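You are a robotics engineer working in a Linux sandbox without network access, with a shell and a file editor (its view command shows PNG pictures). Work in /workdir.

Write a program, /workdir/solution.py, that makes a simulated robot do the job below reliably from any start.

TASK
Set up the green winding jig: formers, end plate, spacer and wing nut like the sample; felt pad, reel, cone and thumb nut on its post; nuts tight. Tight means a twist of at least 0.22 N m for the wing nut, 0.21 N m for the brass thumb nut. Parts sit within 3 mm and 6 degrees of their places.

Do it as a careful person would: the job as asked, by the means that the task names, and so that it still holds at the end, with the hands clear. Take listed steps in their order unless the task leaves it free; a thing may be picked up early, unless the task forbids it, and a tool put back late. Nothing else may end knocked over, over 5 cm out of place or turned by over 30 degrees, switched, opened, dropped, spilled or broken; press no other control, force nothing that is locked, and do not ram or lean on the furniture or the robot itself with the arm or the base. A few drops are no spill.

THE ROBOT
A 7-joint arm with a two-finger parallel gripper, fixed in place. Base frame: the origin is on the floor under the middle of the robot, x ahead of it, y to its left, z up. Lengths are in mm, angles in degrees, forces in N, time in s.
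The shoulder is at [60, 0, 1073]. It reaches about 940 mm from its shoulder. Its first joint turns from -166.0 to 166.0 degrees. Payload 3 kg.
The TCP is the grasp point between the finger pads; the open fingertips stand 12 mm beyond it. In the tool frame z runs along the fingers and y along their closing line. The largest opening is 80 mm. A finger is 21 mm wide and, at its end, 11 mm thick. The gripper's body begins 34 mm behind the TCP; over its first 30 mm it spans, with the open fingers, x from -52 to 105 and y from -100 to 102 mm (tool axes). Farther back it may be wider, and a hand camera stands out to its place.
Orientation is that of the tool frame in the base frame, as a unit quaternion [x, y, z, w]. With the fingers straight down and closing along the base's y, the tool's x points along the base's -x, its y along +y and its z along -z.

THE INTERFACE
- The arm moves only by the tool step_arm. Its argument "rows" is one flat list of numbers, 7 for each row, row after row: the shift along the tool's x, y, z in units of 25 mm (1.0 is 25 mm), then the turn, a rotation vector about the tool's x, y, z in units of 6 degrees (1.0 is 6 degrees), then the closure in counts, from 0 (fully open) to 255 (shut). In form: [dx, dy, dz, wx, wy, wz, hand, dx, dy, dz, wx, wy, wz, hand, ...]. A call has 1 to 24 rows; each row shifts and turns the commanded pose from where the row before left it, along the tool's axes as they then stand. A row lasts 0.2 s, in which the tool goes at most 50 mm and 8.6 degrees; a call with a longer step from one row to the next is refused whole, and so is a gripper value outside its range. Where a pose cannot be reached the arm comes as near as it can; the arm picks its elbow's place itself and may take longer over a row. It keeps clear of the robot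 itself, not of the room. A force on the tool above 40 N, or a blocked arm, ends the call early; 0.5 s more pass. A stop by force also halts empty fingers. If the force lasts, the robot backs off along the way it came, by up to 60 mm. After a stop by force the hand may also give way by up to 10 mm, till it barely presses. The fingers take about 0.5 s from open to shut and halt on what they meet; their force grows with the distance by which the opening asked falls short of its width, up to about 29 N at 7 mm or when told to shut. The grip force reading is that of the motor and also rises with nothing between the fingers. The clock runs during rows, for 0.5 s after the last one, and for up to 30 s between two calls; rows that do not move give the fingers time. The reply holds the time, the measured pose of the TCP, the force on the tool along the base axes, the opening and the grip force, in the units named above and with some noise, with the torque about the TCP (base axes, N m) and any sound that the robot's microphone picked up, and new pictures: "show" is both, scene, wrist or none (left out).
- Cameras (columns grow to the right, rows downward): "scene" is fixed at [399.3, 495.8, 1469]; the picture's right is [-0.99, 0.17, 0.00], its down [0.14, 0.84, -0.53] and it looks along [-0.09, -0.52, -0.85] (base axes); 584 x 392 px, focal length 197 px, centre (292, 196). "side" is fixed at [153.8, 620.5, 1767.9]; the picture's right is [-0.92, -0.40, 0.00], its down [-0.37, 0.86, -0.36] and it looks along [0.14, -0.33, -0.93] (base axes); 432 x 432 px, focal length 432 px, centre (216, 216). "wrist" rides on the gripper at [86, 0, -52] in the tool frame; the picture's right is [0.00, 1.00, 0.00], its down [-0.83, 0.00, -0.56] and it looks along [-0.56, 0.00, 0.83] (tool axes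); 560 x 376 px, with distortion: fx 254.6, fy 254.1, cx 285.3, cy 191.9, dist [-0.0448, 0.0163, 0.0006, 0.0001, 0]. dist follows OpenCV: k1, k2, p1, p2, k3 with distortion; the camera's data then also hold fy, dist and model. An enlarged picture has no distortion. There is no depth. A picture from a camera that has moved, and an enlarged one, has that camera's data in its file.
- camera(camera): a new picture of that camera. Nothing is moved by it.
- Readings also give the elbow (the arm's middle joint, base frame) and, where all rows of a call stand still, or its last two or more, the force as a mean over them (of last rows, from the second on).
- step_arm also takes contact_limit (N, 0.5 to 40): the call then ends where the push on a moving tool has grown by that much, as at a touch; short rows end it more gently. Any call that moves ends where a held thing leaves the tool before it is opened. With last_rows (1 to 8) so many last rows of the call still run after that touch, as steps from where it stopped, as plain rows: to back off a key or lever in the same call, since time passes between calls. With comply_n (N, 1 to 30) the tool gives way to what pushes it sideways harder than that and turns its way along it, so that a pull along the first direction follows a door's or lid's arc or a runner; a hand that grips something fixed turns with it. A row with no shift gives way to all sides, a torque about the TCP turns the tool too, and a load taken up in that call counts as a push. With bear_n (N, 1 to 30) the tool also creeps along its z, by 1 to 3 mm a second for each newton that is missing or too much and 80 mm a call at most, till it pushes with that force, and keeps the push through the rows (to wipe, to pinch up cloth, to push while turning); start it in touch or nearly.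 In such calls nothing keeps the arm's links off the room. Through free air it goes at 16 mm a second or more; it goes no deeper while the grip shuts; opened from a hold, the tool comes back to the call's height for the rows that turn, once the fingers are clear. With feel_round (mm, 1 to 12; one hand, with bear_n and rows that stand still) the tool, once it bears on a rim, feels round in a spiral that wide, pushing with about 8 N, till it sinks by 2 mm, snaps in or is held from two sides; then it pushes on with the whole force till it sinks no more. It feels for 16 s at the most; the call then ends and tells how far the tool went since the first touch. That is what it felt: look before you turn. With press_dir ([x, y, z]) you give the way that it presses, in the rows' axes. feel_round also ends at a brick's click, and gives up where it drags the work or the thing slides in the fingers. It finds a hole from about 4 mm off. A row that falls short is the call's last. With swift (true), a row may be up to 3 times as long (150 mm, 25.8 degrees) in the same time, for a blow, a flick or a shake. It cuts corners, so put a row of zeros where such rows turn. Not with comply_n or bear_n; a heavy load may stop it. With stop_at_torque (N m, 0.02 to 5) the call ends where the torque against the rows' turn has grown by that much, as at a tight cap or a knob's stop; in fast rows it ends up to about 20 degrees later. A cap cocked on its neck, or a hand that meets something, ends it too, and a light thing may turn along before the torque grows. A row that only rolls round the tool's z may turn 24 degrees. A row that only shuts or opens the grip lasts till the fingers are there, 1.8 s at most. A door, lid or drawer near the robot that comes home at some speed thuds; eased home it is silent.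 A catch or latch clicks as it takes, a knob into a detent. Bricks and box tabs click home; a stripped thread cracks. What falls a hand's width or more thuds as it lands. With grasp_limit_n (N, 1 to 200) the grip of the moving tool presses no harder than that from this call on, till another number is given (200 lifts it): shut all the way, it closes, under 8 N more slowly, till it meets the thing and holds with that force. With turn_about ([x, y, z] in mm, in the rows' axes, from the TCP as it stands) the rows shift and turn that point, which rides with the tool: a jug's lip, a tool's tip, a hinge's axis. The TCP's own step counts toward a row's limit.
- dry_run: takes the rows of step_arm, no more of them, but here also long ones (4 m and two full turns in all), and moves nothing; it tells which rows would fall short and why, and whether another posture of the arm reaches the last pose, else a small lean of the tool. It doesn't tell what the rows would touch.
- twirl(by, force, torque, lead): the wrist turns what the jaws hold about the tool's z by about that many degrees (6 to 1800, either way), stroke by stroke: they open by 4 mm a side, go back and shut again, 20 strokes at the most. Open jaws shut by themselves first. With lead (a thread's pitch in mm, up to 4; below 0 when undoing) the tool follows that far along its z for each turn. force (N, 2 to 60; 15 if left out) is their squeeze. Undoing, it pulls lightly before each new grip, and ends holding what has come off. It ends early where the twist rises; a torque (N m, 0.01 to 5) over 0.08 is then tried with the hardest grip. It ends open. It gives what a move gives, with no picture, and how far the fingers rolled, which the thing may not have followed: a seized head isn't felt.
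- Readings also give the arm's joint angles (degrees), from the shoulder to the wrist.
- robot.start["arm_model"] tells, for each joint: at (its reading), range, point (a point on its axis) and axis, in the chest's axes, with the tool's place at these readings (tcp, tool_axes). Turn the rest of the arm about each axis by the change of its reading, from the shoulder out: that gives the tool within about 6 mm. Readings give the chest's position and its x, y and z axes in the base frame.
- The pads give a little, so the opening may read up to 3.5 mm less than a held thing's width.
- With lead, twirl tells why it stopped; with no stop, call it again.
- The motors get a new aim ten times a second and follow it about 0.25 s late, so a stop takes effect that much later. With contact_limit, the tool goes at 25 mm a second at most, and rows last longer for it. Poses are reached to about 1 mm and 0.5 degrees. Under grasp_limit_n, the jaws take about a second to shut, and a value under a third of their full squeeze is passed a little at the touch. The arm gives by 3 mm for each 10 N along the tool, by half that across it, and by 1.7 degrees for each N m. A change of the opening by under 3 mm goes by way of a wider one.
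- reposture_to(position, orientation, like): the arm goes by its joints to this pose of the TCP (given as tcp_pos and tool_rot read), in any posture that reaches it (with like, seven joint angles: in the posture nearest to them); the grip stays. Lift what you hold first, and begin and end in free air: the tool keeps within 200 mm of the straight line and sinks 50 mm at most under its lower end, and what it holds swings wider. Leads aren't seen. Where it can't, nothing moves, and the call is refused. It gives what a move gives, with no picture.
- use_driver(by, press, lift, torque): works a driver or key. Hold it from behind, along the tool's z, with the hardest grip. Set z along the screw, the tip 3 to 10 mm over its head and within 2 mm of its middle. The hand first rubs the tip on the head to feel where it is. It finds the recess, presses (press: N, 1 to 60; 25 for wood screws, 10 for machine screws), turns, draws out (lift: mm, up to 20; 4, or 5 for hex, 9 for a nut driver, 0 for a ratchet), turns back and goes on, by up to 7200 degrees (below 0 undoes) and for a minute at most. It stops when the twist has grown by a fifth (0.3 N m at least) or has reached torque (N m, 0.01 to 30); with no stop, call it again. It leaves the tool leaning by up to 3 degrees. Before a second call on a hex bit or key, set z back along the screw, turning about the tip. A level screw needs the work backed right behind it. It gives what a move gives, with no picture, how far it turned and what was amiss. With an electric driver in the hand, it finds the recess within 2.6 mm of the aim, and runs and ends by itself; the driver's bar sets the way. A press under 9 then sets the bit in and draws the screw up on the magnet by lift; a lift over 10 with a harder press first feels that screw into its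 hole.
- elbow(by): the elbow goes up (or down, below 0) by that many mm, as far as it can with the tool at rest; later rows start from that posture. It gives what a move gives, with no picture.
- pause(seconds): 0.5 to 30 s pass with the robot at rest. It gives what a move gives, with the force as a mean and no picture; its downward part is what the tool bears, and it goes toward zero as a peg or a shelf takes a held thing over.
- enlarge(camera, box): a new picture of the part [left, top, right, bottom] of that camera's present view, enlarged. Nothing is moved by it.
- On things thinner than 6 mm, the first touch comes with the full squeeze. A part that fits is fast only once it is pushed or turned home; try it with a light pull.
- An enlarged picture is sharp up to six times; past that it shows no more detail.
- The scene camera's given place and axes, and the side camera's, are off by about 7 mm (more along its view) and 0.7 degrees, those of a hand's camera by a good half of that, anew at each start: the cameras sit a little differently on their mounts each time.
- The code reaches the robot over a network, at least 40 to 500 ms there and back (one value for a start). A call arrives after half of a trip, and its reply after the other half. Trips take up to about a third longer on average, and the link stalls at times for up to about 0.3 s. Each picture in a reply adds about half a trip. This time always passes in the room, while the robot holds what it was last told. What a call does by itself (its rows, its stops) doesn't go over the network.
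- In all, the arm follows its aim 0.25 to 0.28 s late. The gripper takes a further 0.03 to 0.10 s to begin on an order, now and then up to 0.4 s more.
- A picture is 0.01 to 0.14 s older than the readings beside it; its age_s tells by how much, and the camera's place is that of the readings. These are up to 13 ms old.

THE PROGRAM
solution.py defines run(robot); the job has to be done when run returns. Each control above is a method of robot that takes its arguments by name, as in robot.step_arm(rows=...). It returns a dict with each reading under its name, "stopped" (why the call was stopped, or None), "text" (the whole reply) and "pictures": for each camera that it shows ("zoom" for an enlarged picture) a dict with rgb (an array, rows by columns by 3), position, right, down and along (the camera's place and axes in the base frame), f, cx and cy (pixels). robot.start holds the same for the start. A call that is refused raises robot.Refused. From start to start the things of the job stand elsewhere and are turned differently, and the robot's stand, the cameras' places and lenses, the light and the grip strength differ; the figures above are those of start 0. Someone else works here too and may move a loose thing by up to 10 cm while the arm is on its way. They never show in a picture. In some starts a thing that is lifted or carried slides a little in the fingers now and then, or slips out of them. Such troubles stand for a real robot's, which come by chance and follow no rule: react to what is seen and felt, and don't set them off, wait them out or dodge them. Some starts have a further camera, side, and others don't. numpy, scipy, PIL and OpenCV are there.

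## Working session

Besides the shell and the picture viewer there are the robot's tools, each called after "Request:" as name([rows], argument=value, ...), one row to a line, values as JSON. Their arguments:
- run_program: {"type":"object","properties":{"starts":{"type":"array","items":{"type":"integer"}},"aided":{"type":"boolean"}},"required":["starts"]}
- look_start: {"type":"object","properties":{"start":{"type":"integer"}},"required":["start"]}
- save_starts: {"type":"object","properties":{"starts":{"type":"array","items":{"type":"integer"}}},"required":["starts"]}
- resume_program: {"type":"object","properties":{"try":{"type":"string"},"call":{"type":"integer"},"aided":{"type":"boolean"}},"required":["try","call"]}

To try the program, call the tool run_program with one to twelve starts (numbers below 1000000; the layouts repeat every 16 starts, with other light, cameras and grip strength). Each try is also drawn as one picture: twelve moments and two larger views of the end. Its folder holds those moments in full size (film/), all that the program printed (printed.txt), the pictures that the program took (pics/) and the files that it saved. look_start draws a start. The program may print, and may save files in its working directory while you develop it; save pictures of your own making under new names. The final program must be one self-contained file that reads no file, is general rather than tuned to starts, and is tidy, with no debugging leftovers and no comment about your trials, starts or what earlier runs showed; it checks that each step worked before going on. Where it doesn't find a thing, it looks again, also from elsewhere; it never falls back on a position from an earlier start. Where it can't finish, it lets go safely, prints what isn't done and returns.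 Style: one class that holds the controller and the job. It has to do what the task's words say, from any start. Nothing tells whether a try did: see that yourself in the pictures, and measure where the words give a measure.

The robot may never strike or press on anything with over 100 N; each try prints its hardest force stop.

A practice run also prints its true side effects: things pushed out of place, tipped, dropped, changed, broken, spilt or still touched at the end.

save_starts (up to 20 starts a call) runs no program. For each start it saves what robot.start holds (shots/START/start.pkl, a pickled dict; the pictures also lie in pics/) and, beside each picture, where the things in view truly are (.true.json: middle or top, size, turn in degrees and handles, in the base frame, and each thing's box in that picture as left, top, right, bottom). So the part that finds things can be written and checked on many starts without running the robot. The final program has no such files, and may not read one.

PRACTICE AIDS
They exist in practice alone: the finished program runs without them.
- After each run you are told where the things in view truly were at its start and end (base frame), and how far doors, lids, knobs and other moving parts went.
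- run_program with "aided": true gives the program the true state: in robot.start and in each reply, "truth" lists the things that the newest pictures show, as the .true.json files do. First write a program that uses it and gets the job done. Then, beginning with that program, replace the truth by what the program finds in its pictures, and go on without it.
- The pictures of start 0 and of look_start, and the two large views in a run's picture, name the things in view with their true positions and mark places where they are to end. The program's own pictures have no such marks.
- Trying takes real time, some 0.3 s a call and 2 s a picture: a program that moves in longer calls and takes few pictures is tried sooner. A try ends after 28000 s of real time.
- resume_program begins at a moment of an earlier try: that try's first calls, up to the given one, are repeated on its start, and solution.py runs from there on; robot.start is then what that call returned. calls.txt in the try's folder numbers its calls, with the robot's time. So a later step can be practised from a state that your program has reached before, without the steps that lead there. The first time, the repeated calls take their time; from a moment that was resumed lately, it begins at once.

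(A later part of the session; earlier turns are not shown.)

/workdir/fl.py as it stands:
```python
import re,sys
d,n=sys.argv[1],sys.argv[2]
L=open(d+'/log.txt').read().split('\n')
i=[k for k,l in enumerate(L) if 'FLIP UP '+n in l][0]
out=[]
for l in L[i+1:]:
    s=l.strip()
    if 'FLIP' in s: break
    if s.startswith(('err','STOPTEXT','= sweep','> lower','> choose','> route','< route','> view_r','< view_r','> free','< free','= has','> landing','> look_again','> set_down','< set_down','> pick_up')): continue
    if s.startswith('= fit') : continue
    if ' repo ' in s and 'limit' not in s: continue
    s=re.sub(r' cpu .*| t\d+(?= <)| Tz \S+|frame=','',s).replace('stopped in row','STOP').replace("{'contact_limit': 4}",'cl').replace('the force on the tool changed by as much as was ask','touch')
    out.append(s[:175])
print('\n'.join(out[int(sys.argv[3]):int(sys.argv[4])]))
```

Request:
run_program(starts=[0,3,5,8,10,12,14,15])

```text
start 0: the program ran to its end; ended at 319 s after 183 calls; force stops 0; side effects: none; picture: runs/067_start0/film.png
truly, at the start (base frame, mm): largest former middle [484.0, 265.0, 767.0], turned -32.0 degrees; large former middle [326.0, 416.0, 767.0], turned 106.0 degrees; small former middle [557.0, 146.0, 767.0], turned -103.0 degrees; smallest former middle [395.0, 324.0, 767.0], turned -39.0 degrees; end plate middle [372.0, 531.0, 765.0], turned -139.0 degrees; aluminium spacer middle [472.0, 511.0, 768.0], turned -56.0 degrees; red felt pad middle [550.0, 366.0, 764.0], turned -57.0 degrees; copper reel middle [602.0, 320.0, 782.0], turned -45.0 degrees; black cone middle [243.0, 615.0, 770.0], turned -157.0 degrees; wing nut middle [447.0, 445.0, 768.0], turned 58.0 degrees; brass thumb nut middle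 [230.0, 446.0, 773.0], turned 8.0 degrees
truly, at the end (base frame, mm): largest former middle [471.0, 242.0, 767.0], turned 136.0 degrees; large former middle [326.0, 416.0, 767.0], turned 106.0 degrees; small former middle [557.0, 146.0, 767.0], turned -103.0 degrees; smallest former middle [436.0, 351.0, 767.0], turned 132.0 degrees; end plate middle [372.0, 531.0, 765.0], turned -139.0 degrees; aluminium spacer middle [472.0, 511.0, 768.0], turned -56.0 degrees; red felt pad middle [550.0, 366.0, 764.0], turned -57.0 degrees; copper reel middle [602.0, 320.0, 782.0], turned -45.0 degrees; black cone middle [243.0, 615.0, 770.0], turned -157.0 degrees; wing nut middle [447.0, 445.0, 768.0], turned 58.0 degrees; brass thumb nut middle [230.0, 446.0, 773.0], turned 8.0 degrees; oil can middle [704.0, 364.0, 853.0], turned 155.0 degrees; rewound fan stator middle [707.0, 566.0, 837.0], turned -155.0 degrees
largest former [483.0, 263.0, 775.0] y160 t180 > lean -32 > lost | end [474.0, 241.0, 760.0] y44 t0
The smallest former slipped out of the fingers.
smallest former [529.0, 255.0, 770.0] y65 t20 > no pick > lean 10 > [437.0, 351.0, 760.0] y41 t0 | end [437.0, 351.0, 760.0] y41 t0

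start 3: the program ran to its end; ended at 462 s after 218 calls; force stops 0; side effects: none; picture: runs/067_start3/film.png
truly, at the start (base frame, mm): largest former middle [727.0, 157.0, 767.0], turned -50.0 degrees; large former middle [581.0, 302.0, 767.0], turned -44.0 degrees; small former middle [806.0, 57.0, 767.0], turned 125.0 degrees; smallest former middle [687.0, 251.0, 767.0], turned -31.0 degrees; end plate middle [646.0, 437.0, 765.0], turned 63.0 degrees; aluminium spacer middle [742.0, 352.0, 768.0], turned -94.0 degrees; red felt pad middle [797.0, 231.0, 764.0], turned -55.0 degrees; copper reel middle [871.0, 158.0, 782.0], turned -55.0 degrees; black cone middle [315.0, 477.0, 768.0], turned -154.0 degrees; wing nut middle [541.0, 499.0, 768.0], turned 135.0 degrees; brass thumb nut middle [560.0, 390.0, 767.0], turned -43.0 degrees
truly, at the end (base frame, mm): largest former middle [693.0, 116.0, 767.0], turned -39.0 degrees; large former middle [581.0, 302.0, 767.0], turned -44.0 degrees; small former middle [806.0, 57.0, 767.0], turned 125.0 degrees; smallest former middle [655.0, 286.0, 767.0], turned 59.0 degrees; end plate middle [646.0, 437.0, 765.0], turned 63.0 degrees; aluminium spacer middle [742.0, 352.0, 768.0], turned -94.0 degrees; red felt pad middle [797.0, 231.0, 764.0], turned -55.0 degrees; copper reel middle [871.0, 158.0, 782.0], turned -55.0 degrees; black cone middle [315.0, 477.0, 768.0], turned -154.0 degrees; wing nut middle [541.0, 499.0, 768.0], turned 135.0 degrees; brass thumb nut middle [560.0, 390.0, 767.0], turned -43.0 degrees; oil can middle [951.0, 258.0, 853.0], turned 155.0 degrees
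largest former [711.0, 154.0, 775.0] y-138 t180 > lean -33 > lost | end [694.0, 116.0, 760.0] y51 t0
smallest former [160.0, 720.0, 775.0] y120 t180 > no pick > no pick > no pick > lean 52 > lost | end lost

start 5: the program ran to its end; ended at 218 s after 125 calls; force stops 0; side effects: cw reel is still touched; picture: runs/067_start5/film.png
truly, at the start (base frame, mm): largest former middle [580.0, 119.0, 767.0], turned -44.0 degrees; large former middle [381.0, 220.0, 767.0], turned -84.0 degrees; small former middle [628.0, -7.0, 767.0], turned -16.0 degrees; smallest former middle [487.0, 154.0, 767.0], turned -51.0 degrees; end plate middle [548.0, 325.0, 765.0], turned 67.0 degrees; aluminium spacer middle [390.0, 440.0, 768.0], turned -66.0 degrees; red felt pad middle [745.0, 35.0, 764.0], turned -80.0 degrees; copper reel middle [620.0, 237.0, 782.0], turned -132.0 degrees; black cone middle [330.0, 491.0, 768.0], turned -37.0 degrees; wing nut middle [381.0, 528.0, 768.0], turned 49.0 degrees; brass thumb nut middle [460.0, 366.0, 767.0], turned 74.0 degrees
truly, at the end (base frame, mm): largest former middle [642.0, 97.0, 767.0], turned -42.0 degrees; large former middle [381.0, 220.0, 767.0], turned -84.0 degrees; small former middle [628.0, -7.0, 767.0], turned -16.0 degrees; smallest former middle [487.0, 154.0, 767.0], turned -51.0 degrees; end plate middle [548.0, 325.0, 765.0], turned 67.0 degrees; aluminium spacer middle [390.0, 440.0, 768.0], turned -66.0 degrees; red felt pad middle [745.0, 35.0, 764.0], turned -80.0 degrees; copper reel middle [622.0, 237.0, 782.0], turned -132.0 degrees; black cone middle [330.0, 491.0, 768.0], turned -37.0 degrees; wing nut middle [381.0, 528.0, 768.0], turned 49.0 degrees; brass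 thumb nut middle [460.0, 366.0, 767.0], turned 74.0 degrees; oil can middle [810.0, 187.0, 853.0], turned 155.0 degrees; plastic tub middle [608.0, 523.0, 803.0], turned 135.0 degrees; rewound fan stator middle [813.0, 389.0, 837.0], turned -155.0 degrees; rewound fan bottom cover middle [813.0, 389.0, 778.0], turned -155.0 degrees
largest former [667.0, 117.0, 775.0] y99 t180 > lean -33 > lost | end [642.0, 98.0, 760.0] y47 t0
smallest former [486.0, 155.0, 760.0] y-141 t0 | end [486.0, 155.0, 760.0] y-141 t0

start 8: the program ran to its end; ended at 585 s after 292 calls; force stops 0; side effects: none; picture: runs/067_start8/film.png
truly, at the start (base frame, mm): largest former middle [647.0, 184.0, 767.0], turned -48.0 degrees; large former middle [506.0, 325.0, 767.0], turned -58.0 degrees; small former middle [733.0, 39.0, 767.0], turned 46.0 degrees; smallest former middle [581.0, 256.0, 767.0], turned -45.0 degrees; end plate middle [631.0, 388.0, 765.0], turned 41.0 degrees; aluminium spacer middle [694.0, 118.0, 768.0], turned 163.0 degrees; red felt pad middle [690.0, 299.0, 764.0], turned -39.0 degrees; copper reel middle [784.0, 171.0, 782.0], turned 19.0 degrees; black cone middle [495.0, 532.0, 768.0], turned -54.0 degrees; wing nut middle [538.0, 189.0, 768.0], turned -79.0 degrees; brass thumb nut middle [540.0, 489.0, 767.0], turned 36.0 degrees
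truly, at the end (base frame, mm): largest former middle [663.0, 196.0, 767.0], turned -97.0 degrees; large former middle [506.0, 325.0, 767.0], turned -58.0 degrees; small former middle [733.0, 39.0, 767.0], turned 46.0 degrees; smallest former middle [569.0, 262.0, 767.0], turned -51.0 degrees; end plate middle [631.0, 388.0, 765.0], turned 41.0 degrees; aluminium spacer middle [694.0, 118.0, 768.0], turned 163.0 degrees; red felt pad middle [689.0, 301.0, 764.0], turned -37.0 degrees; copper reel middle [784.0, 171.0, 782.0], turned 19.0 degrees; black cone middle [495.0, 532.0, 768.0], turned -54.0 degrees; wing nut middle [538.0, 189.0, 768.0], turned -79.0 degrees; brass thumb nut middle [540.0, 489.0, 767.0], turned 36.0 degrees; oil can middle [881.0, 258.0, 853.0], turned 155.0 degrees
largest former [646.0, 223.0, 775.0] y104 t180 > lean -33 > lost > lean 0 > [663.0, 197.0, 760.0] y172 t0 | end [663.0, 197.0, 760.0] y172 t0
smallest former [75.0, 715.0, 775.0] y143 t180 > no pick > lean 51 > lost > no pick > lean 52 > lost | end lost

start 10: the program ran to its end; ended at 234 s after 131 calls; force stops 0; side effects: cw former is still touched; picture: runs/067_start10/film.png
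truly, at the start (base frame, mm): largest former middle [615.0, 286.0, 767.0], turned -44.0 degrees; large former middle [515.0, 374.0, 767.0], turned 119.0 degrees; small former middle [737.0, 136.0, 767.0], turned 4.0 degrees; smallest former middle [595.0, 486.0, 767.0], turned -47.0 degrees; end plate middle [541.0, 561.0, 765.0], turned 142.0 degrees; aluminium spacer middle [474.0, 598.0, 768.0], turned -136.0 degrees; red felt pad middle [689.0, 361.0, 764.0], turned -73.0 degrees; copper reel middle [826.0, 226.0, 782.0], turned 138.0 degrees; black cone middle [327.0, 704.0, 768.0], turned -135.0 degrees; wing nut middle [634.0, 208.0, 768.0], turned 27.0 degrees; brass thumb nut middle [473.0, 630.0, 767.0], turned -24.0 degrees
truly, at the end (base frame, mm): largest former middle [589.0, 256.0, 767.0], turned 149.0 degrees; large former middle [515.0, 373.0, 767.0], turned 119.0 degrees; small former middle [737.0, 136.0, 767.0], turned 4.0 degrees; smallest former middle [595.0, 486.0, 767.0], turned -47.0 degrees; end plate middle [541.0, 561.0, 765.0], turned 142.0 degrees; aluminium spacer middle [474.0, 598.0, 768.0], turned -136.0 degrees; red felt pad middle [689.0, 361.0, 764.0], turned -73.0 degrees; copper reel middle [826.0, 226.0, 782.0], turned 138.0 degrees; black cone middle [327.0, 704.0, 768.0], turned -135.0 degrees; wing nut middle [634.0, 208.0, 768.0], turned 27.0 degrees; brass thumb nut middle [473.0, 630.0, 767.0], turned -24.0 degrees; plastic tub middle [679.0, 665.0, 803.0], turned 135.0 degrees; rewound fan bottom cover middle [884.0, 530.0, 778.0], turned -155.0 degrees; rewound fan stator middle [884.0, 530.0, 837.0], turned -155.0 degrees; oil can middle [881.0, 329.0, 853.0], turned 155.0 degrees; parts tray middle [495.0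, 778.0, 772.0], turned 135.0 degrees
largest former [611.0, 284.0, 775.0] y-109 t180 > lean -33 > lost | end [589.0, 255.0, 760.0] y58 t0
smallest former [595.0, 486.0, 760.0] y-136 t0 | end [595.0, 486.0, 760.0] y-136 t0

start 12: the program ran to its end; ended at 331 s after 172 calls; force stops 0; side effects: none; picture: runs/067_start12/film.png
truly, at the start (base frame, mm): largest former middle [427.0, 576.0, 767.0], turned -4.0 degrees; large former middle [316.0, 739.0, 767.0], turned -48.0 degrees; small former middle [532.0, 659.0, 767.0], turned -3.0 degrees; smallest former middle [306.0, 577.0, 767.0], turned -6.0 degrees; end plate middle [199.0, 743.0, 765.0], turned 175.0 degrees; aluminium spacer middle [185.0, 662.0, 768.0], turned -155.0 degrees; red felt pad middle [445.0, 691.0, 764.0], turned 119.0 degrees; copper reel middle [602.0, 535.0, 782.0], turned 12.0 degrees; black cone middle [140.0, 515.0, 768.0], turned 124.0 degrees; wing nut middle [523.0, 532.0, 768.0], turned 132.0 degrees; brass thumb nut middle [80.0, 692.0, 767.0], turned 51.0 degrees
truly, at the end (base frame, mm): largest former middle [429.0, 544.0, 767.0], turned 6.0 degrees; large former middle [316.0, 739.0, 767.0], turned -48.0 degrees; small former middle [532.0, 659.0, 767.0], turned -3.0 degrees; smallest former middle [281.0, 581.0, 767.0], turned -66.0 degrees; end plate middle [199.0, 743.0, 765.0], turned 175.0 degrees; aluminium spacer middle [185.0, 662.0, 768.0], turned -155.0 degrees; red felt pad middle [445.0, 691.0, 764.0], turned 119.0 degrees; copper reel middle [602.0, 535.0, 782.0], turned 12.0 degrees; black cone middle [140.0, 515.0, 768.0], turned 124.0 degrees; wing nut middle [523.0, 532.0, 768.0], turned 132.0 degrees; brass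 thumb nut middle [80.0, 692.0, 767.0], turned 51.0 degrees
largest former [422.0, 571.0, 775.0] y-102 t180 > lean -33 > lost | end [428.0, 544.0, 760.0] y-84 t0
smallest former [297.0, 558.0, 775.0] y81 t180 > lean -33 > [280.0, 580.0, 760.0] y23 t0 | end [280.0, 580.0, 760.0] y23 t0

start 14: the program ran to its end; ended at 414 s after 233 calls; force stops 0; side effects: none; picture: runs/067_start14/film.png
truly, at the start (base frame, mm): largest former middle [239.0, -636.0, 767.0], turned -134.0 degrees; large former middle [418.0, -483.0, 767.0], turned 103.0 degrees; small former middle [154.0, -716.0, 767.0], turned -89.0 degrees; smallest former middle [355.0, -575.0, 767.0], turned -132.0 degrees; end plate middle [626.0, -440.0, 765.0], turned 68.0 degrees; aluminium spacer middle [268.0, -553.0, 768.0], turned -53.0 degrees; red felt pad middle [530.0, -518.0, 764.0], turned 5.0 degrees; copper reel middle [299.0, -762.0, 782.0], turned -134.0 degrees; black cone middle [468.0, -328.0, 768.0], turned -38.0 degrees; wing nut middle [459.0, -596.0, 768.0], turned 88.0 degrees; brass thumb nut middle [650.0, -437.0, 777.0], turned -128.0 degrees
truly, at the end (base frame, mm): largest former middle [306.0, -641.0, 767.0], turned 9.0 degrees; large former middle [418.0, -483.0, 767.0], turned 103.0 degrees; small former middle [154.0, -716.0, 767.0], turned -89.0 degrees; smallest former middle [234.0, -630.0, 767.0], turned -123.0 degrees; end plate middle [626.0, -440.0, 765.0], turned 68.0 degrees; aluminium spacer middle [268.0, -553.0, 768.0], turned -53.0 degrees; red felt pad middle [530.0, -518.0, 764.0], turned 5.0 degrees; copper reel middle [299.0, -762.0, 782.0], turned -134.0 degrees; black cone middle [468.0, -328.0, 768.0], turned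 -38.0 degrees; wing nut middle [459.0, -596.0, 768.0], turned 88.0 degrees; brass thumb nut middle [650.0, -437.0, 777.0], turned -128.0 degrees; oil can middle [328.0, -881.0, 853.0], turned 65.0 degrees
largest former [238.0, -618.0, 775.0] y133 t180 > no pick > no pick > no pick > no pick | end lost
smallest former [344.0, -593.0, 775.0] y170 t180 > no pick > lean -10 > lost > no pick > lean -33 > [233.0, -630.0, 760.0] y146 t0 | end [233.0, -630.0, 760.0] y146 t0

start 15: the program ran to its end; ended at 425 s after 223 calls; force stops 0; side effects: none; picture: runs/067_start15/film.png
truly, at the start (base frame, mm): largest former middle [620.0, -293.0, 767.0], turned -96.0 degrees; large former middle [569.0, -76.0, 767.0], turned -17.0 degrees; small former middle [782.0, -142.0, 767.0], turned -133.0 degrees; smallest former middle [632.0, -198.0, 767.0], turned -91.0 degrees; end plate middle [787.0, -25.0, 765.0], turned -61.0 degrees; aluminium spacer middle [726.0, 152.0, 768.0], turned 101.0 degrees; red felt pad middle [588.0, -430.0, 764.0], turned 3.0 degrees; copper reel middle [727.0, -360.0, 782.0], turned -91.0 degrees; black cone middle [588.0, 151.0, 780.0], turned 6.0 degrees; wing nut middle [725.0, -461.0, 768.0], turned -159.0 degrees; brass thumb nut middle [681.0, 230.0, 772.0], turned 126.0 degrees
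truly, at the end (base frame, mm): largest former middle [620.0, -293.0, 767.0], turned -96.0 degrees; large former middle [634.0, -89.0, 767.0], turned -77.0 degrees; small former middle [612.0, 479.0, 767.0], turned -143.0 degrees; smallest former middle [632.0, -198.0, 767.0], turned -91.0 degrees; end plate middle [787.0, -25.0, 765.0], turned -61.0 degrees; aluminium spacer middle [726.0, 152.0, 768.0], turned 101.0 degrees; red felt pad middle [588.0, -430.0, 764.0], turned 3.0 degrees; copper reel middle [727.0, -360.0, 782.0], turned -91.0 degrees; black cone middle [588.0, 151.0, 780.0], turned 6.0 degrees; wing nut middle [725.0, -461.0, 768.0], turned -159.0 degrees; brass thumb nut middle [681.0, 230.0, 772.0], turned 126.0 degrees; sample former set middle [690.0, 365.0, 823.0], turned -90.0 degrees; cone holder middle [640.0, 270.0, 768.0], turned 0.0 degrees
large former [674.0, -78.0, 775.0] y26 t180 > no pick > lean -32 > lost | end [633.0, -89.0, 760.0] y13 t0
small former [747.0, -187.0, 775.0] y91 t180 > lean -32 > [611.0, 480.0, 760.0] y126 t0 | end [611.0, 480.0, 760.0] y126 t0
```

```bash
cd /workdir && for a in "14 largest" "14 smallest" "3 smallest" "8 smallest" "15 large"; do set -- $a; echo "== $a"; python3 fl.py runs/067_start$1 "$2 " 0 400 | grep "< choose {\|< look_ag\|< lower\|< pick_up\|draw_clear\|< landing\|REFUSED\|< carry\|w [0-9.]* [1-4][0-9]\.[0-9] q" | grep -v "step [2-9]\|step [12][0-9]" | cut -c1-150 | head -24; done
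```

```text
== 14 largest
< choose {tool=<236.8 -616.5 777.7 y133.0 t33.0> hold=<-0.6 -0.0 3.1 y0.0 t33.0> span=76.00 opening=80 cost=20.91}
< look_again [{<238.4 -617.1 775.4 y135.2 t0.0> support=0.54 evidence=55.58} view32]
< lower 12.78
< pick_up False
< choose {tool=<237.7 -615.1 777.7 y111.2 t33.0> hold=<-0.6 0.0 3.1 y-0.0 t33.0> span=91.50 opening=80 cost=21.83}
< look_again [{<235.4 -622.6 775.4 y130.9 t0.0> support=0.08 evidence=-101.51} view33]
< pick_up False
< choose {tool=<233.5 -681.3 777.7 y155.3 t33.0> hold=<-0.6 -0.0 3.1 y0.0 t33.0> span=91.50 opening=80 cost=22.62}
< look_again [{<235.1 -681.6 775.4 y131.7 t0.0> support=0.63 evidence=96.31} view44]
< lower 12.58
< pick_up False
< choose {tool=<245.7 -689.4 775.6 y143.7 t10.0> hold=<12.9 0.0 -2.1 y-0.0 t10.0> span=84.41 opening=80 cost=37.78}
< choose {tool=<218.0 -648.3 788.3 y-76.3 t5.0> pull=<19.9 40.3 0.0 y0.0 t0.0> opening=0 cost=4.58}
> draw_clear largest former {tool=<218.0 -648.3 788.3 y-76.3 t5.0> pull=<19.9 40.3 0.0 y0.0 t0.0> opening=0 cost=4.58} array
#119 step 1  <218.0 -648.3 1005.4 y-76.2 t4.9> F [0.0, -0.4, 0.8] w 0.0 18.6 q [-78, 22, 1, 100, -1, 53, -180]
#122 step 1 cl <218.1 -648.9 787.6 y-76.2 t5.0> F [0.0, -0.8, 3.7] w 0.0 18.4 q [-76, 42, 0, 103, 0, 30, -180]
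< lower 2.30
< draw_clear None
< pick_up False
== 14 smallest
< choose {tool=<342.2 -593.1 777.7 y-177.6 t33.0> hold=<-0.6 0.0 3.1 y-0.0 t33.0> span=58.49 opening=72.49 cost=19.89}
< look_again [{<343.6 -592.9 775.4 y170.7 t0.0> support=0.73 evidence=141.05} view49]
< lower 7.18
< pick_up False
< choose {tool=<342.9 -592.8 775.6 y170.7 t10.0> hold=<-0.7 0.0 0.3 y0.0 t10.0> span=52.00 opening=66.00 cost=32.50}
< look_again [{<343.9 -592.6 775.4 y170.7 t0.0> support=0.77 evidence=137.05} view50]
< lower 0.32
#159 step 1  <343.5 -593.0 775.7 y170.7 t10.0> F [-0.6, -0.1, 0.4] w 51.2 24.3 q [-67, 42, 2, 105, 14, 28, -69]
< pick_up True
< choose {tool=<356.1 -593.0 804.7 y-109.3 t105.0> opening=65.20 cost=35.76}
< choose {tool=<250.8 -632.8 804.7 y-169.3 t105.0> opening=65.20 cost=2.63}
< landing <250.8 -632.8 804.7 y-169.3 t105.0>
< carry True
#161 step 1  <251.7 -633.1 851.6 y-169.4 t105.3> F [0.0, -1.0, 0.2] w 51.2 23.8 q [-36, 63, -30, 77, -40, 83, -50]
< lower 15.44
< choose {tool=<185.2 -650.3 776.5 y22.2 t10.1> hold=<-14.9 0.2 2.0 y-180.0 t13.1> span=66.36 opening=80 cost=42.17}
< choose {tool=<184.7 -643.1 791.4 y-79.0 t5.0> pull=<42.0 16.1 0.0 y0.0 t0.0> opening=0 cost=8.16}
> draw_clear smallest former {tool=<184.7 -643.1 791.4 y-79.0 t5.0> pull=<42.0 16.1 0.0 y0.0 t0.0> opening=0 cost=8.16} array
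#194 step 1  <184.4 -642.8 1005.2 y-78.9 t5.0> F [-0.2, 0.2, -0.5] w 0.0 18.8 q [-79, 19, 0, 104, 0, 52, -180]
< lower 1.10
< draw_clear None
< pick_up False
< choose {tool=<210.6 -640.8 777.7 y178.1 t33.0> hold=<-0.6 0.0 3.1 y0.0 t33.0> span=52.00 opening=66.00 cost=19.62}
< look_again [{<213.9 -641.0 775.4 y179.0 t0.0> support=0.62 evidence=99.48} view71]
== 3 smallest
< choose {tool=<160.7 719.0 775.4 y-59.0 t10.0> hold=<-0.7 -0.0 0.3 y-180.0 t10.0> span=52.00 opening=66.00 cost=34.58}
< look_again [{<158.5 726.8 775.2 y123.5 t0.0> support=0.12 evidence=-73.32} view42]
< pick_up False
< choose {tool=<203.9 777.7 775.4 y-80.2 t10.0> hold=<12.9 0.0 -2.1 y180.0 t10.0> span=65.95 opening=79.95 cost=48.33}
< choose {tool=<198.9 737.3 788.1 y168.6 t5.0> pull=<-23.4 -38.4 0.0 y0.0 t0.0> opening=0 cost=7.07}
> draw_clear smallest former {tool=<198.9 737.3 788.1 y168.6 t5.0> pull=<-23.4 -38.4 0.0 y0.0 t0.0> opening=0 cost=7.07} array
#146 step 1  <199.2 737.2 1005.3 y168.7 t5.0> F [0.1, -0.8, -1.1] w 0.0 19.4 q [78, 42, 0, 67, 6, 72, 88]
#149 step 1 cl <198.6 737.4 787.7 y168.7 t5.0> F [0.1, -0.3, -0.7] w 0.0 19.4 q [78, 58, 1, 71, 6, 51, 86] STOP 1: touche
< lower 2.60
< draw_clear None
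< pick_up False
< choose {tool=<179.6 740.6 775.4 y-68.9 t10.0> hold=<12.9 0.0 -2.1 y-0.0 t10.0> span=59.13 opening=73.13 cost=41.68}
< choose {tool=<179.3 699.9 788.1 y169.6 t5.0> pull=<-8.2 -44.3 0.0 y0.0 t0.0> opening=0 cost=5.40}
> draw_clear smallest former {tool=<179.3 699.9 788.1 y169.6 t5.0> pull=<-8.2 -44.3 0.0 y0.0 t0.0> opening=0 cost=5.40} array
#172 step 1  <179.4 699.8 1005.6 y169.5 t5.1> F [-0.5, -0.3, 0.5] w 0.0 21.6 q [79, 32, 1, 82, 5, 66, 88]
#175 step 1 cl <179.0 700.0 787.8 y169.5 t5.1> F [-0.3, 0.0, 0.4] w 0.0 21.1 q [78, 50, 2, 86, 5, 44, 86] STOP 1: touche
< lower 2.70
< draw_clear None
< pick_up False
< choose {tool=<175.0 688.7 777.4 y-33.0 t128.0> hold=<0.2 0.0 3.8 y180.0 t52.0> span=65.90 opening=79.90 cost=35.50}
< choose {tool=<182.8 657.5 791.1 y34.5 t37.0> pull=<22.2 -39.2 0.0 y0.0 t0.0> opening=0 cost=15.54}
< look_again [{<178.3 687.6 775.2 y123.0 t0.0> support=0.87 evidence=156.90} view72]
< lower 0.11
#205 step 1  <175.3 689.4 777.9 y-33.1 t128.0> F [0.3, 0.6, 0.8] w 51.4 34.5 q [93, 78, -3, 41, -38, 96, -47]
== 8 smallest
< choose {tool=<72.2 716.0 777.6 y-12.4 t128.0> hold=<0.2 0.0 3.8 y180.0 t52.0> span=65.90 opening=79.90 cost=35.50}
< choose {tool=<76.4 688.9 788.3 y177.9 t5.0> pull=<27.6 -35.5 0.0 y0.0 t0.0> opening=0 cost=6.66}
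> draw_clear smallest former {tool=<76.4 688.9 788.3 y177.9 t5.0> pull=<27.6 -35.5 0.0 y0.0 t0.0> opening=0 cost=6.66} array
#177 step 1  <76.2 689.1 1005.0 y177.8 t5.0> F [-0.1, -0.7, 0.2] w 0.3 18.2 q [89, 28, -2, 89, 6, 63, 87]
#180 step 1 cl <75.9 689.0 787.7 y177.8 t5.0> F [0.6, -0.2, 0.0] w 0.3 17.9 q [87, 47, 0, 92, 7, 41, 85] STOP 1: touche
< lower 2.43
< draw_clear None
< pick_up False
< choose {tool=<98.8 682.9 777.6 y-24.4 t128.0> hold=<0.2 0.0 3.8 y-180.0 t52.0> span=59.11 opening=73.11 cost=34.00}
< look_again [{<101.7 681.8 775.4 y143.7 t0.0> support=0.84 evidence=143.38} view75]
< lower 0.34
#210 step 1  <98.8 683.4 777.3 y-24.5 t128.1> F [-0.8, -0.3, 0.7] w 51.5 22.6 q [99, 69, -1, 56, -40, 89, -44]
< pick_up True
< choose {tool=<92.0 695.2 807.2 y-144.5 t33.0> opening=65.50 cost=1.11}
< landing <92.0 695.2 807.2 y-144.5 t33.0>
< carry True
< lower 4.88
< choose {tool=<138.5 727.9 777.6 y17.7 t128.0> hold=<0.2 0.0 3.8 y-0.0 t52.0> span=59.11 opening=66.11 cost=38.81}
< choose {tool=<131.0 703.2 791.0 y-5.5 t30.0> pull=<-19.4 -40.6 0.0 y0.0 t0.0> opening=0 cost=11.55}
> draw_clear smallest former {tool=<131.0 703.2 791.0 y-5.5 t30.0> pull=<-19.4 -40.6 0.0 y0.0 t0.0> opening=0 cost=11.55} array
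#246 step 1  <130.6 703.5 1005.7 y-5.2 t29.9> F [0.0, -0.2, -0.3] w 0.1 17.5 q [92, 34, -1, 81, -31, 72, -72]
#249 step 1 cl <130.9 703.0 790.2 y-5.5 t30.0> F [0.9, 0.4, 3.5] w 0.1 17.3 q [91, 52, -1, 82, -37, 55, -60]
< lower 2.16
< draw_clear None
== 15 large
< choose {tool=<671.8 -79.2 777.4 y-153.3 t33.0> hold=<-0.6 -0.0 3.1 y-180.0 t33.0> span=68.00 opening=80 cost=18.39}
< look_again [{<672.6 -78.4 775.1 y29.1 t0.0> support=0.48 evidence=44.63} view45]
< pick_up False
< choose {tool=<671.7 -78.2 777.4 y-176.9 t33.0> hold=<-0.6 0.0 3.1 y-0.0 t33.0> span=83.26 opening=80 cost=23.11}
< look_again [{<672.7 -78.4 775.1 y-155.2 t0.0> support=0.51 evidence=66.48} view56]
< lower 0.19
#135 step 1  <670.4 -78.9 777.1 y-179.3 t33.0> F [0.1, 1.0, -0.4] w 66.9 41.3 q [-32, 45, 31, 124, 37, -22, -54]
< pick_up True
< choose {tool=<653.5 -87.2 812.5 y20.7 t105.0> opening=80.90 cost=2.97}
< landing <653.5 -87.2 812.5 y20.7 t105.0>
< carry True
#138 step 1  <652.0 -87.6 858.4 y21.0 t105.1> F [0.6, -1.0, 0.2] w 66.9 41.0 q [4, 28, -21, 132, 139, 64, 22]
< lower 15.01
```

```bash
cd /workdir && cat build.sh && ls src runs | tail -30 && wc -l src/*.py
```

```text
#!/bin/sh
cd /workdir
cat src/[a-e]_*.py > final.py
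if [ "$1" = final ]; then cp final.py solution.py; else cat final.py src/z_dev.py $1 > solution.py; fi
python3 -m py_compile solution.py && wc -l final.py
065_start406
065_start407
065_start408
065_start409
065_start410
065_start411
066_start1
066_start12
066_start13
066_start15
066_start2
066_start4
066_start7
066_start9
067_start0
067_start10
067_start12
067_start14
067_start15
067_start3
067_start5
067_start8

src:
a_geometry.py
b_pictures.py
c_arm.py
d_find.py
e_handle.py
z_dev.py
  321 src/a_geometry.py
  314 src/b_pictures.py
  193 src/c_arm.py
  322 src/d_find.py
  345 src/e_handle.py
   84 src/z_dev.py
 1579 total
```

```bash
cd /workdir && cat src/d_find.py
```

```text
    # ------------------------------------------------------------ finding things

    def rough_jig_poses(self):
        """Places where the jig may be: the nearest good ones in the first pictures, then from a look round."""
        home, pictures = self.tool, self.robot.start['pictures'].values()
        patches = [patch for picture in pictures for patch in green_patches(make_view(picture))]
        for patch in sorted(patches, key=lambda patch: norm(place_of(patch.frame - home)[:2]) + 2 * patch.misfit):
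            yield patch.frame
        for bearing in (45, 85, 0, -45, -85):
            if self.swing(pose(SHOULDER, bearing * Z) @ pose(-SHOULDER) @ home):
                yield recognise_jig(self.picture())

    def find_jig(self):
        """Find the jig, and measure the camera's mount on it; give the pictures of the bench, or None."""
        for rough in self.rough_jig_poses():
            above = [] if rough is None else self.view_from_above([place_of(rough)], 380)
            self.jig = recognise_jig(above[0]) if above else None
            if self.jig is None:
                continue
            stations = [(-90, -15), (-5, 0), (-5, 45), (-180, 0), (100, -10), (100, 45)]
            around = self.view_round(moved(self.jig, 50 * Z), 115, stations, len(stations))
            views = above + self.survey()
            solved = solve_mount(self.jig, around + views)
            if solved:
                self.jig, self.mount = solved
                self.bench = self.jig[2, 3]
                self.grid = make_grid(self.jig @ pose((-160, -110, 0)), (800, 420), 1.5)
                self.white = bench_colour(views, self.grid)
                self.clutter = np.zeros(self.grid.size[::-1], np.float32)
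                return [self.corrected(view) for view in views]
        return None

    def map_bench(self, views):
        """Find the missing parts in pictures of the whole bench, and the heights of the other things on it."""
        self.search([part for part in self.parts if part.frame is None], views, self.grid)
        coarse = make_grid(self.jig @ pose((-160, -110, 0)), (400, 210), 3)
        self.clutter, self.worktop = (cv2.resize(layer, self.grid.size, interpolation=cv2.INTER_NEAREST)
                                      for layer in carve(views, coarse, self.things()))

    def things(self, without=None, near=None):
        """The shape and pose of the jig and of each part whose place is known."""
        things = [(JIG, self.jig)] + [(part.shape, part.frame) for part in self.parts
                                      if part is not without and part.frame is not None]
        return [(shape, frame) for shape, frame in things
                if near is None or norm((place_of(frame) - near)[:2]) < shape.radius + 110]

    def is_vacant(self, place):
        """Whether a place is within reach, and no known part has its middle there."""
        return norm((place - SHOULDER)[:2]) < 920 and all(
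            norm((place_of(frame) - place)[:2]) > 12 for shape, frame in self.things() if shape is not JIG)

    def vacant_places(self, part, plan):
        return [guess for guess in likely_places(part, plan) if self.is_vacant(place_of(guess))]

    def is_possible(self, part, frame):
        """Whether the part could lie so without reaching into the bench or the known things."""
        points = moved(frame, part.shape.points)
        inside = np.zeros(len(points), bool)
        for shape, other in self.things(part, near=place_of(frame)):
            own = moved(inv(other), points)
            inside |= hidden(shape, own, own, slack=1.5)
        return inside.mean() < .15 and points[:, 2].min() > self.bench - 3

    def search(self, parts, views, grid):
        """Find the parts in the views, with a closer look at those that were lost or don't plainly lie flat."""
        plans, leads = {}, []
        for part in parts:
            height = min((9, 15, 44), key=lambda level: abs(level - part.face))
            if height not in plans:
                plans[height] = mosaic(views, grid, height)
            places = self.vacant_places(part, plans[height])
            for guess in places[:12]:
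                nearest = sorted(views, key=lambda view: norm((place_of(view.frame) - place_of(guess))[:2]))[:3]
                found = fit(part.shape, guess, nearest, LEVEL, screens=self.things(near=place_of(guess)))
                if (found.support > .72 and found.evidence > part.shape.radius and self.is_possible(part, found.frame)
                        and has_colour(part, found.frame, nearest)):
                    part.frame = squared(part, found.frame)
                    if part.last_place is not None:
                        self.examine(part, place_of(part.frame))
                    break
            else:
                backs = self.vacant_places(part.back, plans[height])[:3] if part.back else []
                leads += [(rank, part, place_of(guess)) for rank, guess in (*enumerate(places[:6]), *enumerate(backs))]
        for _, part, place in sorted(leads, key=lambda lead: lead[0]):
            if part.frame is None and self.is_vacant(place):
                self.examine(part, place)

    def examine(self, part, place, reach=16):
        """Look closely from three sides for the part, lying in any way near the place or a little above it."""
        middle, radius = place + part.shape.middle, part.shape.radius
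        stations = [(-90, 45), (-90, -8), (0, 40), (-135, -15), (135, -15), (0, 25), (-170, 0), (90, 20), (-45, 10)]
        stations = np.add(stations, (40 * (self.surveys % 3 - 1), 0))
        views = self.view_round(middle + 12 * Z, radius + reach + 16, stations, 3)
        if len(views) < 2:
            return False
        screens, cell, fits = self.things(part, near=place), max(radius / 25, .9), []
        for tilts in ([0], range(18, 91, 18)) if part.reversible else ([0], [180], range(18, 180, 18)):
            guesses = sweep(part.shape, views, [pose(middle) @ attitude for attitude in attitudes(part, tilts)],
                            reach, np.arange(-2, 60, 2 * cell), cell, keep=3 + 2 * len(tilts))
            fits += [fit(part.shape, guess, views, FREE, np.geomspace(max(radius / 7, 2.5), .8, 6), screens)
                     for guess in guesses]
            best = max(fits, key=lambda found: (self.is_possible(part, found.frame), found.evidence))
            if best.support > .8 and best.evidence > 2 * radius:
                break
        flat = pose((*moved(best.frame, part.shape.middle)[:2], self.bench), yaw_of(best.frame) * Z)
        flat = fit(part.shape, flat, views, LEVEL, screens=screens)
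        best = flat if flat.evidence > .8 * best.evidence else best
        supports = sorted(fit(part.shape, best.frame, [view], FIXED, (.8,), screens).support for view in views)
        if (supports[-2] > .55 and best.evidence > 2 * radius and self.is_possible(part, best.frame)
                and has_colour(part, best.frame, views)):
            part.frame = squared(part, best.frame)
            lowest = moved(part.frame, part.shape.corners)[:, 2].min() - self.bench
            part.frame = raised(part.frame, -lowest * (lowest < 2))
        return part.frame is not None

    def look_again(self, part, guesses, reach):
        """Fit the part near one of the guessed poses to a close picture from where the hand is; with that picture."""
        middles = np.array([moved(guess, part.shape.middle) for guess in guesses])
        views = [self.picture(middles.mean(0), part.shape.radius + 12 + np.ptp(middles[:, 2]) / 3)]
        screens = self.things(part, near=middles[0])
        guesses = sweep(part.shape, views, guesses, reach, cell=.8, screens=screens, keep=2)
        return best_fit(part.shape, guesses, views, LEVEL if part.period else SLIDING, screens), views[0]

    def look_at_pin(self, part):
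        """Draw the open hand up from the part on its pin, and measure how high the part is from the slanting view."""
        seat = place_of(self.seat_of(part))
        self.follow([raised(self.aim, HOVER)], pace=15)
        yaws = range(0, 180, 10) if part.stroke and part.period else [90]
        guesses = [raised(self.seat_of(part, yaw), height) for yaw in yaws for height in range(0, 15, 2)]
        seen, view = self.look_again(part, guesses, reach=3)
        eye = place_of(view.frame)
        ray = moved(seen.frame, part.shape.middle) - eye
        part.frame = pose(ray * ((seat - eye)[:2] @ ray[:2] / (ray[:2] @ ray[:2]) - 1)) @ seen.frame
        if seen.support < .55 or self.height_on_pin(part) is None:
            self.lose(part, seat)

    def height_on_pin(self, part):
        """How far above its seat the part is; None if it isn't on its pin."""
        *aside, height = moved(inv(self.seat_of(part)), moved(part.frame, part.grip * Z)) - part.grip * Z
        return height if norm(aside) < 4 and tilt_of(part.frame) < 20 and height > -6 else None

    def lose(self, part, place):
        part.frame, part.last_place = None, place

    def examine_stacks(self, part, stacks):
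        """Look for the part on top of the stacks, hanging higher on their pins, and on the jig's base round them."""
        for stack in stacks:
            pin = stack[0].pin
            top = next((other.seat for other in stack if not other.mounted), pin.tip)
            for height, reach in ((top - 16, 34), (BASE_HEIGHT, 60), (top + 40, 34)):
                if part.frame is None and height < pin.tip:
                    self.examine(part, moved(self.jig, (pin.x, 0, height)), reach)

    def find(self, part):
        """Look for a part round where it was last, then all over the bench and on the stacks."""
        if part.last_place is not None:
            spot = np.append(part.last_place[:2], self.bench)
            self.examine_stacks(part, [stack for stack in self.stacks
                                       if norm((place_of(self.seat_of(stack[0])) - spot)[:2]) < 70])
            spots = [spot + moved(spin(turn * Z), 90 * X) for turn in range(0, 360, 90)]
            views = part.frame is None and self.view_from_above(spots)
            if views:
                self.search([part], views, make_grid(pose(spot), (240, 240), 1.5))
        for _ in range(2):
            if part.frame is None:
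                self.map_bench(self.survey())
                self.examine_stacks(part, self.stacks)
        return part.frame is not None

    # ------------------------------------------------------------ room for the hand

    def seat_of(self, part, yaw=90):
        """The part's pose when it is mounted."""
        return self.jig @ pose((part.pin.x, 0, part.seat), yaw * Z)

    def relief(self, things):
        """Heights over the bench in two layers: of these things, and of the clutter, which may be overrated."""
        heights = np.zeros_like(self.clutter)
        for shape, frame in things:
            for solid in shape.solids:
                corners = moved(frame, np.vstack(solid))
                top = cover(np.zeros_like(heights), cells(self.grid, corners), corners[:, 2].max() - self.bench)
                heights = np.maximum(heights, top)
        return np.dstack([heights, self.clutter])

    def hills(self, heights):
        """For each cell, layer and margin, the height that keeps that margin from the relief."""
        heights = np.where(heights > 0, heights + np.float32(self.bench), np.float32(0))
        sizes = 2 * np.round(MARGINS / self.grid.cell).astype(int) + 1
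        return np.stack([cv2.dilate(heights, cv2.getStructuringElement(cv2.MORPH_ELLIPSE, (size, size)))
                         for size in sizes], axis=-1) + MARGINS.astype(np.float32)

    def shortfall(self, hills, points):
        """For each layer and margin, how far the points would have to rise to keep that margin."""
        columns, rows = np.clip(np.round(cells(self.grid, points)).astype(int), 0, np.subtract(self.grid.size, 1)).T
        return (hills[rows, columns] - points[:, 2:, None]).max(0)

    def crowding(self, hills, tool, opening):
        """A cost for how near the fingers and the hand's body come to things: 0 if far, over CLASH if into them."""
        cost = 0
        for points, wish in ((moved(tool, finger_skin(round(opening))), 1), (body_of(tool), 2)):
            for shortfall in self.shortfall(hills, points):
                nearness = 12 / (MARGINS / wish + 1)
                cost += nearness[shortfall < 0].min() - nearness[-1] if shortfall[0] < 0 else CLASH + shortfall[0] / 5
        return cost

    def hover_over(self, hills, tool, opening):
        """The pose above the tool's from which the camera looks well down, and the way has to be felt."""
        points = np.vstack([moved(tool, finger_skin(round(opening))), body_of(tool)])
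        return backed(tool, max(HOVER, HOVER - 1.5 * lean_of(tool), *self.shortfall(hills, points)[:, -2]))

    def grasps(self, part):
        """The ways to take the part where it lies, each with a cost for its drawbacks."""
        level = tilt_of(part.frame) < 1
        floor = part.frame[2, 3] + part.tip_height if level else self.bench + 1.5
        for turn in part.turns:
            skew = wrapped(turn, 90) if part.period else 0
            aligned = part.frame @ pointing_down((0, 0, 0), turn)
            roll = abs(aligned[2, 1])
            if roll > .6:
                continue
            for lean, slide in product((0, 10, -10, 20, -20, 30, *LEAN_LIMITS, 46, 52), part.slides):
                pitch = wrapped(lean - lean_of(aligned))
                tool = part.frame @ pointing_down(part.grip * Z, turn, pitch) @ pose((slide, 0, -4 * (not level)))
                tips = moved(tool, oblong(-10.5, 10.5, -part.width / 2 - 15, part.width / 2 + 15, FINGERTIP))
                tool = raised(tool, max(0, floor - tips[:, 2].min()))
                inside = moved(inv(tool) @ part.frame, part.shape.points)
                inside = inside[(np.abs(inside[:, 0]) < 11) & (inside[:, 2] < FINGERTIP)]
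                if len(inside) < 10:
                    continue
                hold = inv(tool) @ part.frame @ spin(skew * Z)
                tilt_left = abs(pitch - landing_lean(part, pitch))
                cost = (abs(slide) / 8 + abs(skew) / 8 + abs(lean) / 40 + abs(pitch) / 40 + 10 * roll
                        + np.interp(tilt_left, (0, 95, 115), (0, 12, 27)) + 4 * (not self.is_mountable(part, hold)))
                stays_upside_down = part.flat > 0 and abs(pitch) > 110 and (tilt_left > 76 or slide < 0)
                x, _, z = moved(hold, np.outer(np.linspace(2 * part.grip - part.face, part.face, 5), Z)).T
                depth = np.minimum(10.5 + part.flat - np.abs(x), FINGERTIP - z).max()
                cost += 2.5 * max(0, 4.5 - depth) + 12 * stays_upside_down
                span = 2 * np.abs(inside[:, 1]).max()
                for gap, extra in ((7, 0), (3.5, 1.5)):
                    yield Record(tool=tool, hold=hold, span=span, opening=min(span + 2 * gap, 80), cost=cost + extra)

    def presses(self, part, hills):
        """The ways to pull the part along the bench, each with a cost; a part that stands level might tip over."""
        points = moved(part.frame, part.shape.points)
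        if points[:, 2].min() > self.bench + 3:
            return
        top = points[points[:, 2] > points[:, 2].max() - 1]
        nearest = top[norm(top - SHOULDER, axis=1).argmin()]
        spot = nearest + unit(top.mean(0) - nearest) * min(norm(top.mean(0) - nearest), 10)
        outward, room = bearing_of(spot - SHOULDER), self.room(self.things(part))
        for way in range(-100, 101, 20):
            shifts = moved(spin((outward + way) * Z), np.outer((-15, -30, -45), X))
            narrowness = np.maximum(40 - sample(room, cells(self.grid, spot + shifts)), 0).mean()
            pull, drawback = pose(shifts[-1]), narrowness + abs(way) / 12 + 20 * (tilt_of(part.frame) < 1)
            for turn, lean in product((0, -12, 12, -45, 45, -90, 90), (5, 12, 20, 30, 37, 44)):
                tool = pointing_down(spot, outward + turn, lean) @ pose((10.5, 0, -FINGERTIP))
                cost = drawback + lean / 4 + self.crowding(hills, pull @ tool, 0)
                yield Record(tool=tool, pull=pull, opening=0, cost=cost)

    def choose(self, part, hills, options):
        """The option within reach that is best in its own cost, its room and not having failed before; or None."""
        best = None
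        for option in sorted(options, key=lambda option: option.cost):
            if best and option.cost >= best.cost:
                break
            option.cost += self.crowding(hills, option.tool, option.opening)
            option.cost += 20 * sum(is_near(option.tool, failed, 20, 20) for failed in part.tried)
            if (not best or option.cost < best.cost) and self.reaches(option.tool):
                option.cost += CLASH * (self.shortfall(hills, self.forearm(option.tool))[:, 0] > 0).sum()
                best = best if best and best.cost <= option.cost else option
        return best

    @staticmethod
    def is_mountable(part, hold):
        """Whether a part with this pose in the tool frame can go onto its pin as it is held."""
        tool = inv(hold)
        aslant, aside = 180 - tilt_of(tool), norm(place_of(tool)[:2])
        deep = tool[2, 3] - FINGERTIP < part.tip_height - 2.5
        if part.stroke:
            crosswise = part.period and abs(wrapped(yaw_of(tool), 180)) > 25
            return aslant < 6 and aside < 5 and not (deep or crosswise)
        return aslant < 9 and not deep

    def with_mounted(self, parts, without):
        """The things as they stand now, and these parts as they will sit once mounted."""
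        return self.things(without) + [(part.shape, self.seat_of(part)) for part in parts]

    def route(self, start, end, radius):
        """The corners of a way from start to end that keeps a load of this radius over bare bench where it can."""
        size = int(2 * radius / self.grid.cell)
        risk = np.minimum(self.relief(self.things()).max(2), 100) + np.float32(60) * (self.worktop == 0)
        risk = cv2.dilate(risk, cv2.getStructuringElement(cv2.MORPH_ELLIPSE, (size, size)))
        risk = 1 + cv2.GaussianBlur(risk, (0, 0), 15 / self.grid.cell) / 4
        stops = moved(self.jig, list(product(range(-560, 200, 40), range(-260, 0, 40), [0])))
        stops = np.vstack([start, end, stops[np.abs(norm((stops - SHOULDER)[:, :2], axis=1) - 570) < 220]])
        legs = (stops - stops[:, None]) * (1, 1, 0)
        ways = stops[:, None, None] + np.linspace(0, 1, 40)[:, None] * legs[:, :, None]
        costs = norm(legs, axis=2) * sample(risk, cells(self.grid, ways)).mean(2) + 40
        corners, before = [1], dijkstra(costs, indices=0, return_predecessors=True)[1]
        while corners[-1]:
            corners.append(before[corners[-1]])
        return stops[corners[::-1]]

    def room(self, things, height=0):
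        """For each cell, how far it is from all that stands over this height, or isn't bench if that is 0."""
        heights = self.relief(things).max(2) + (self.worktop == 0)
        return self.grid.cell * cv2.distanceTransform((heights <= height).astype(np.uint8), cv2.DIST_L2, 3)

    def free_spots(self, part):
        """Places on the bench where the part can be put down and taken again, the best first."""
        room, headroom = (self.room(self.with_mounted(self.parts, part), height) for height in (0, 40))
        rows, columns = np.indices(room.shape)
        own = moved(inv(self.jig) @ self.grid.matrix, np.dstack([columns, rows, 0 * rows]))[::4, ::4]
        spots, room, headroom = moved(self.jig, own), room[::4, ::4], headroom[::4, ::4]
        score = (np.minimum(room - part.shape.radius, 45) + np.minimum(headroom, 140) / 2
                 - np.maximum(np.abs(norm((spots - SHOULDER)[..., :2], axis=2) - 560) - 140, 0) / 2
                 - norm((spots - place_of(self.tool))[..., :2], axis=2) / 20)
        score[(room < part.shape.radius + 10) | (own[..., 1] > 30) | (own[..., 0] < -550)] = -np.inf
        peaks = np.argwhere((score == ndimage.maximum_filter(score, 9)) & np.isfinite(score))
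        return spots[tuple(peaks[np.argsort(-score[tuple(peaks.T)])[:8]].T)]
```

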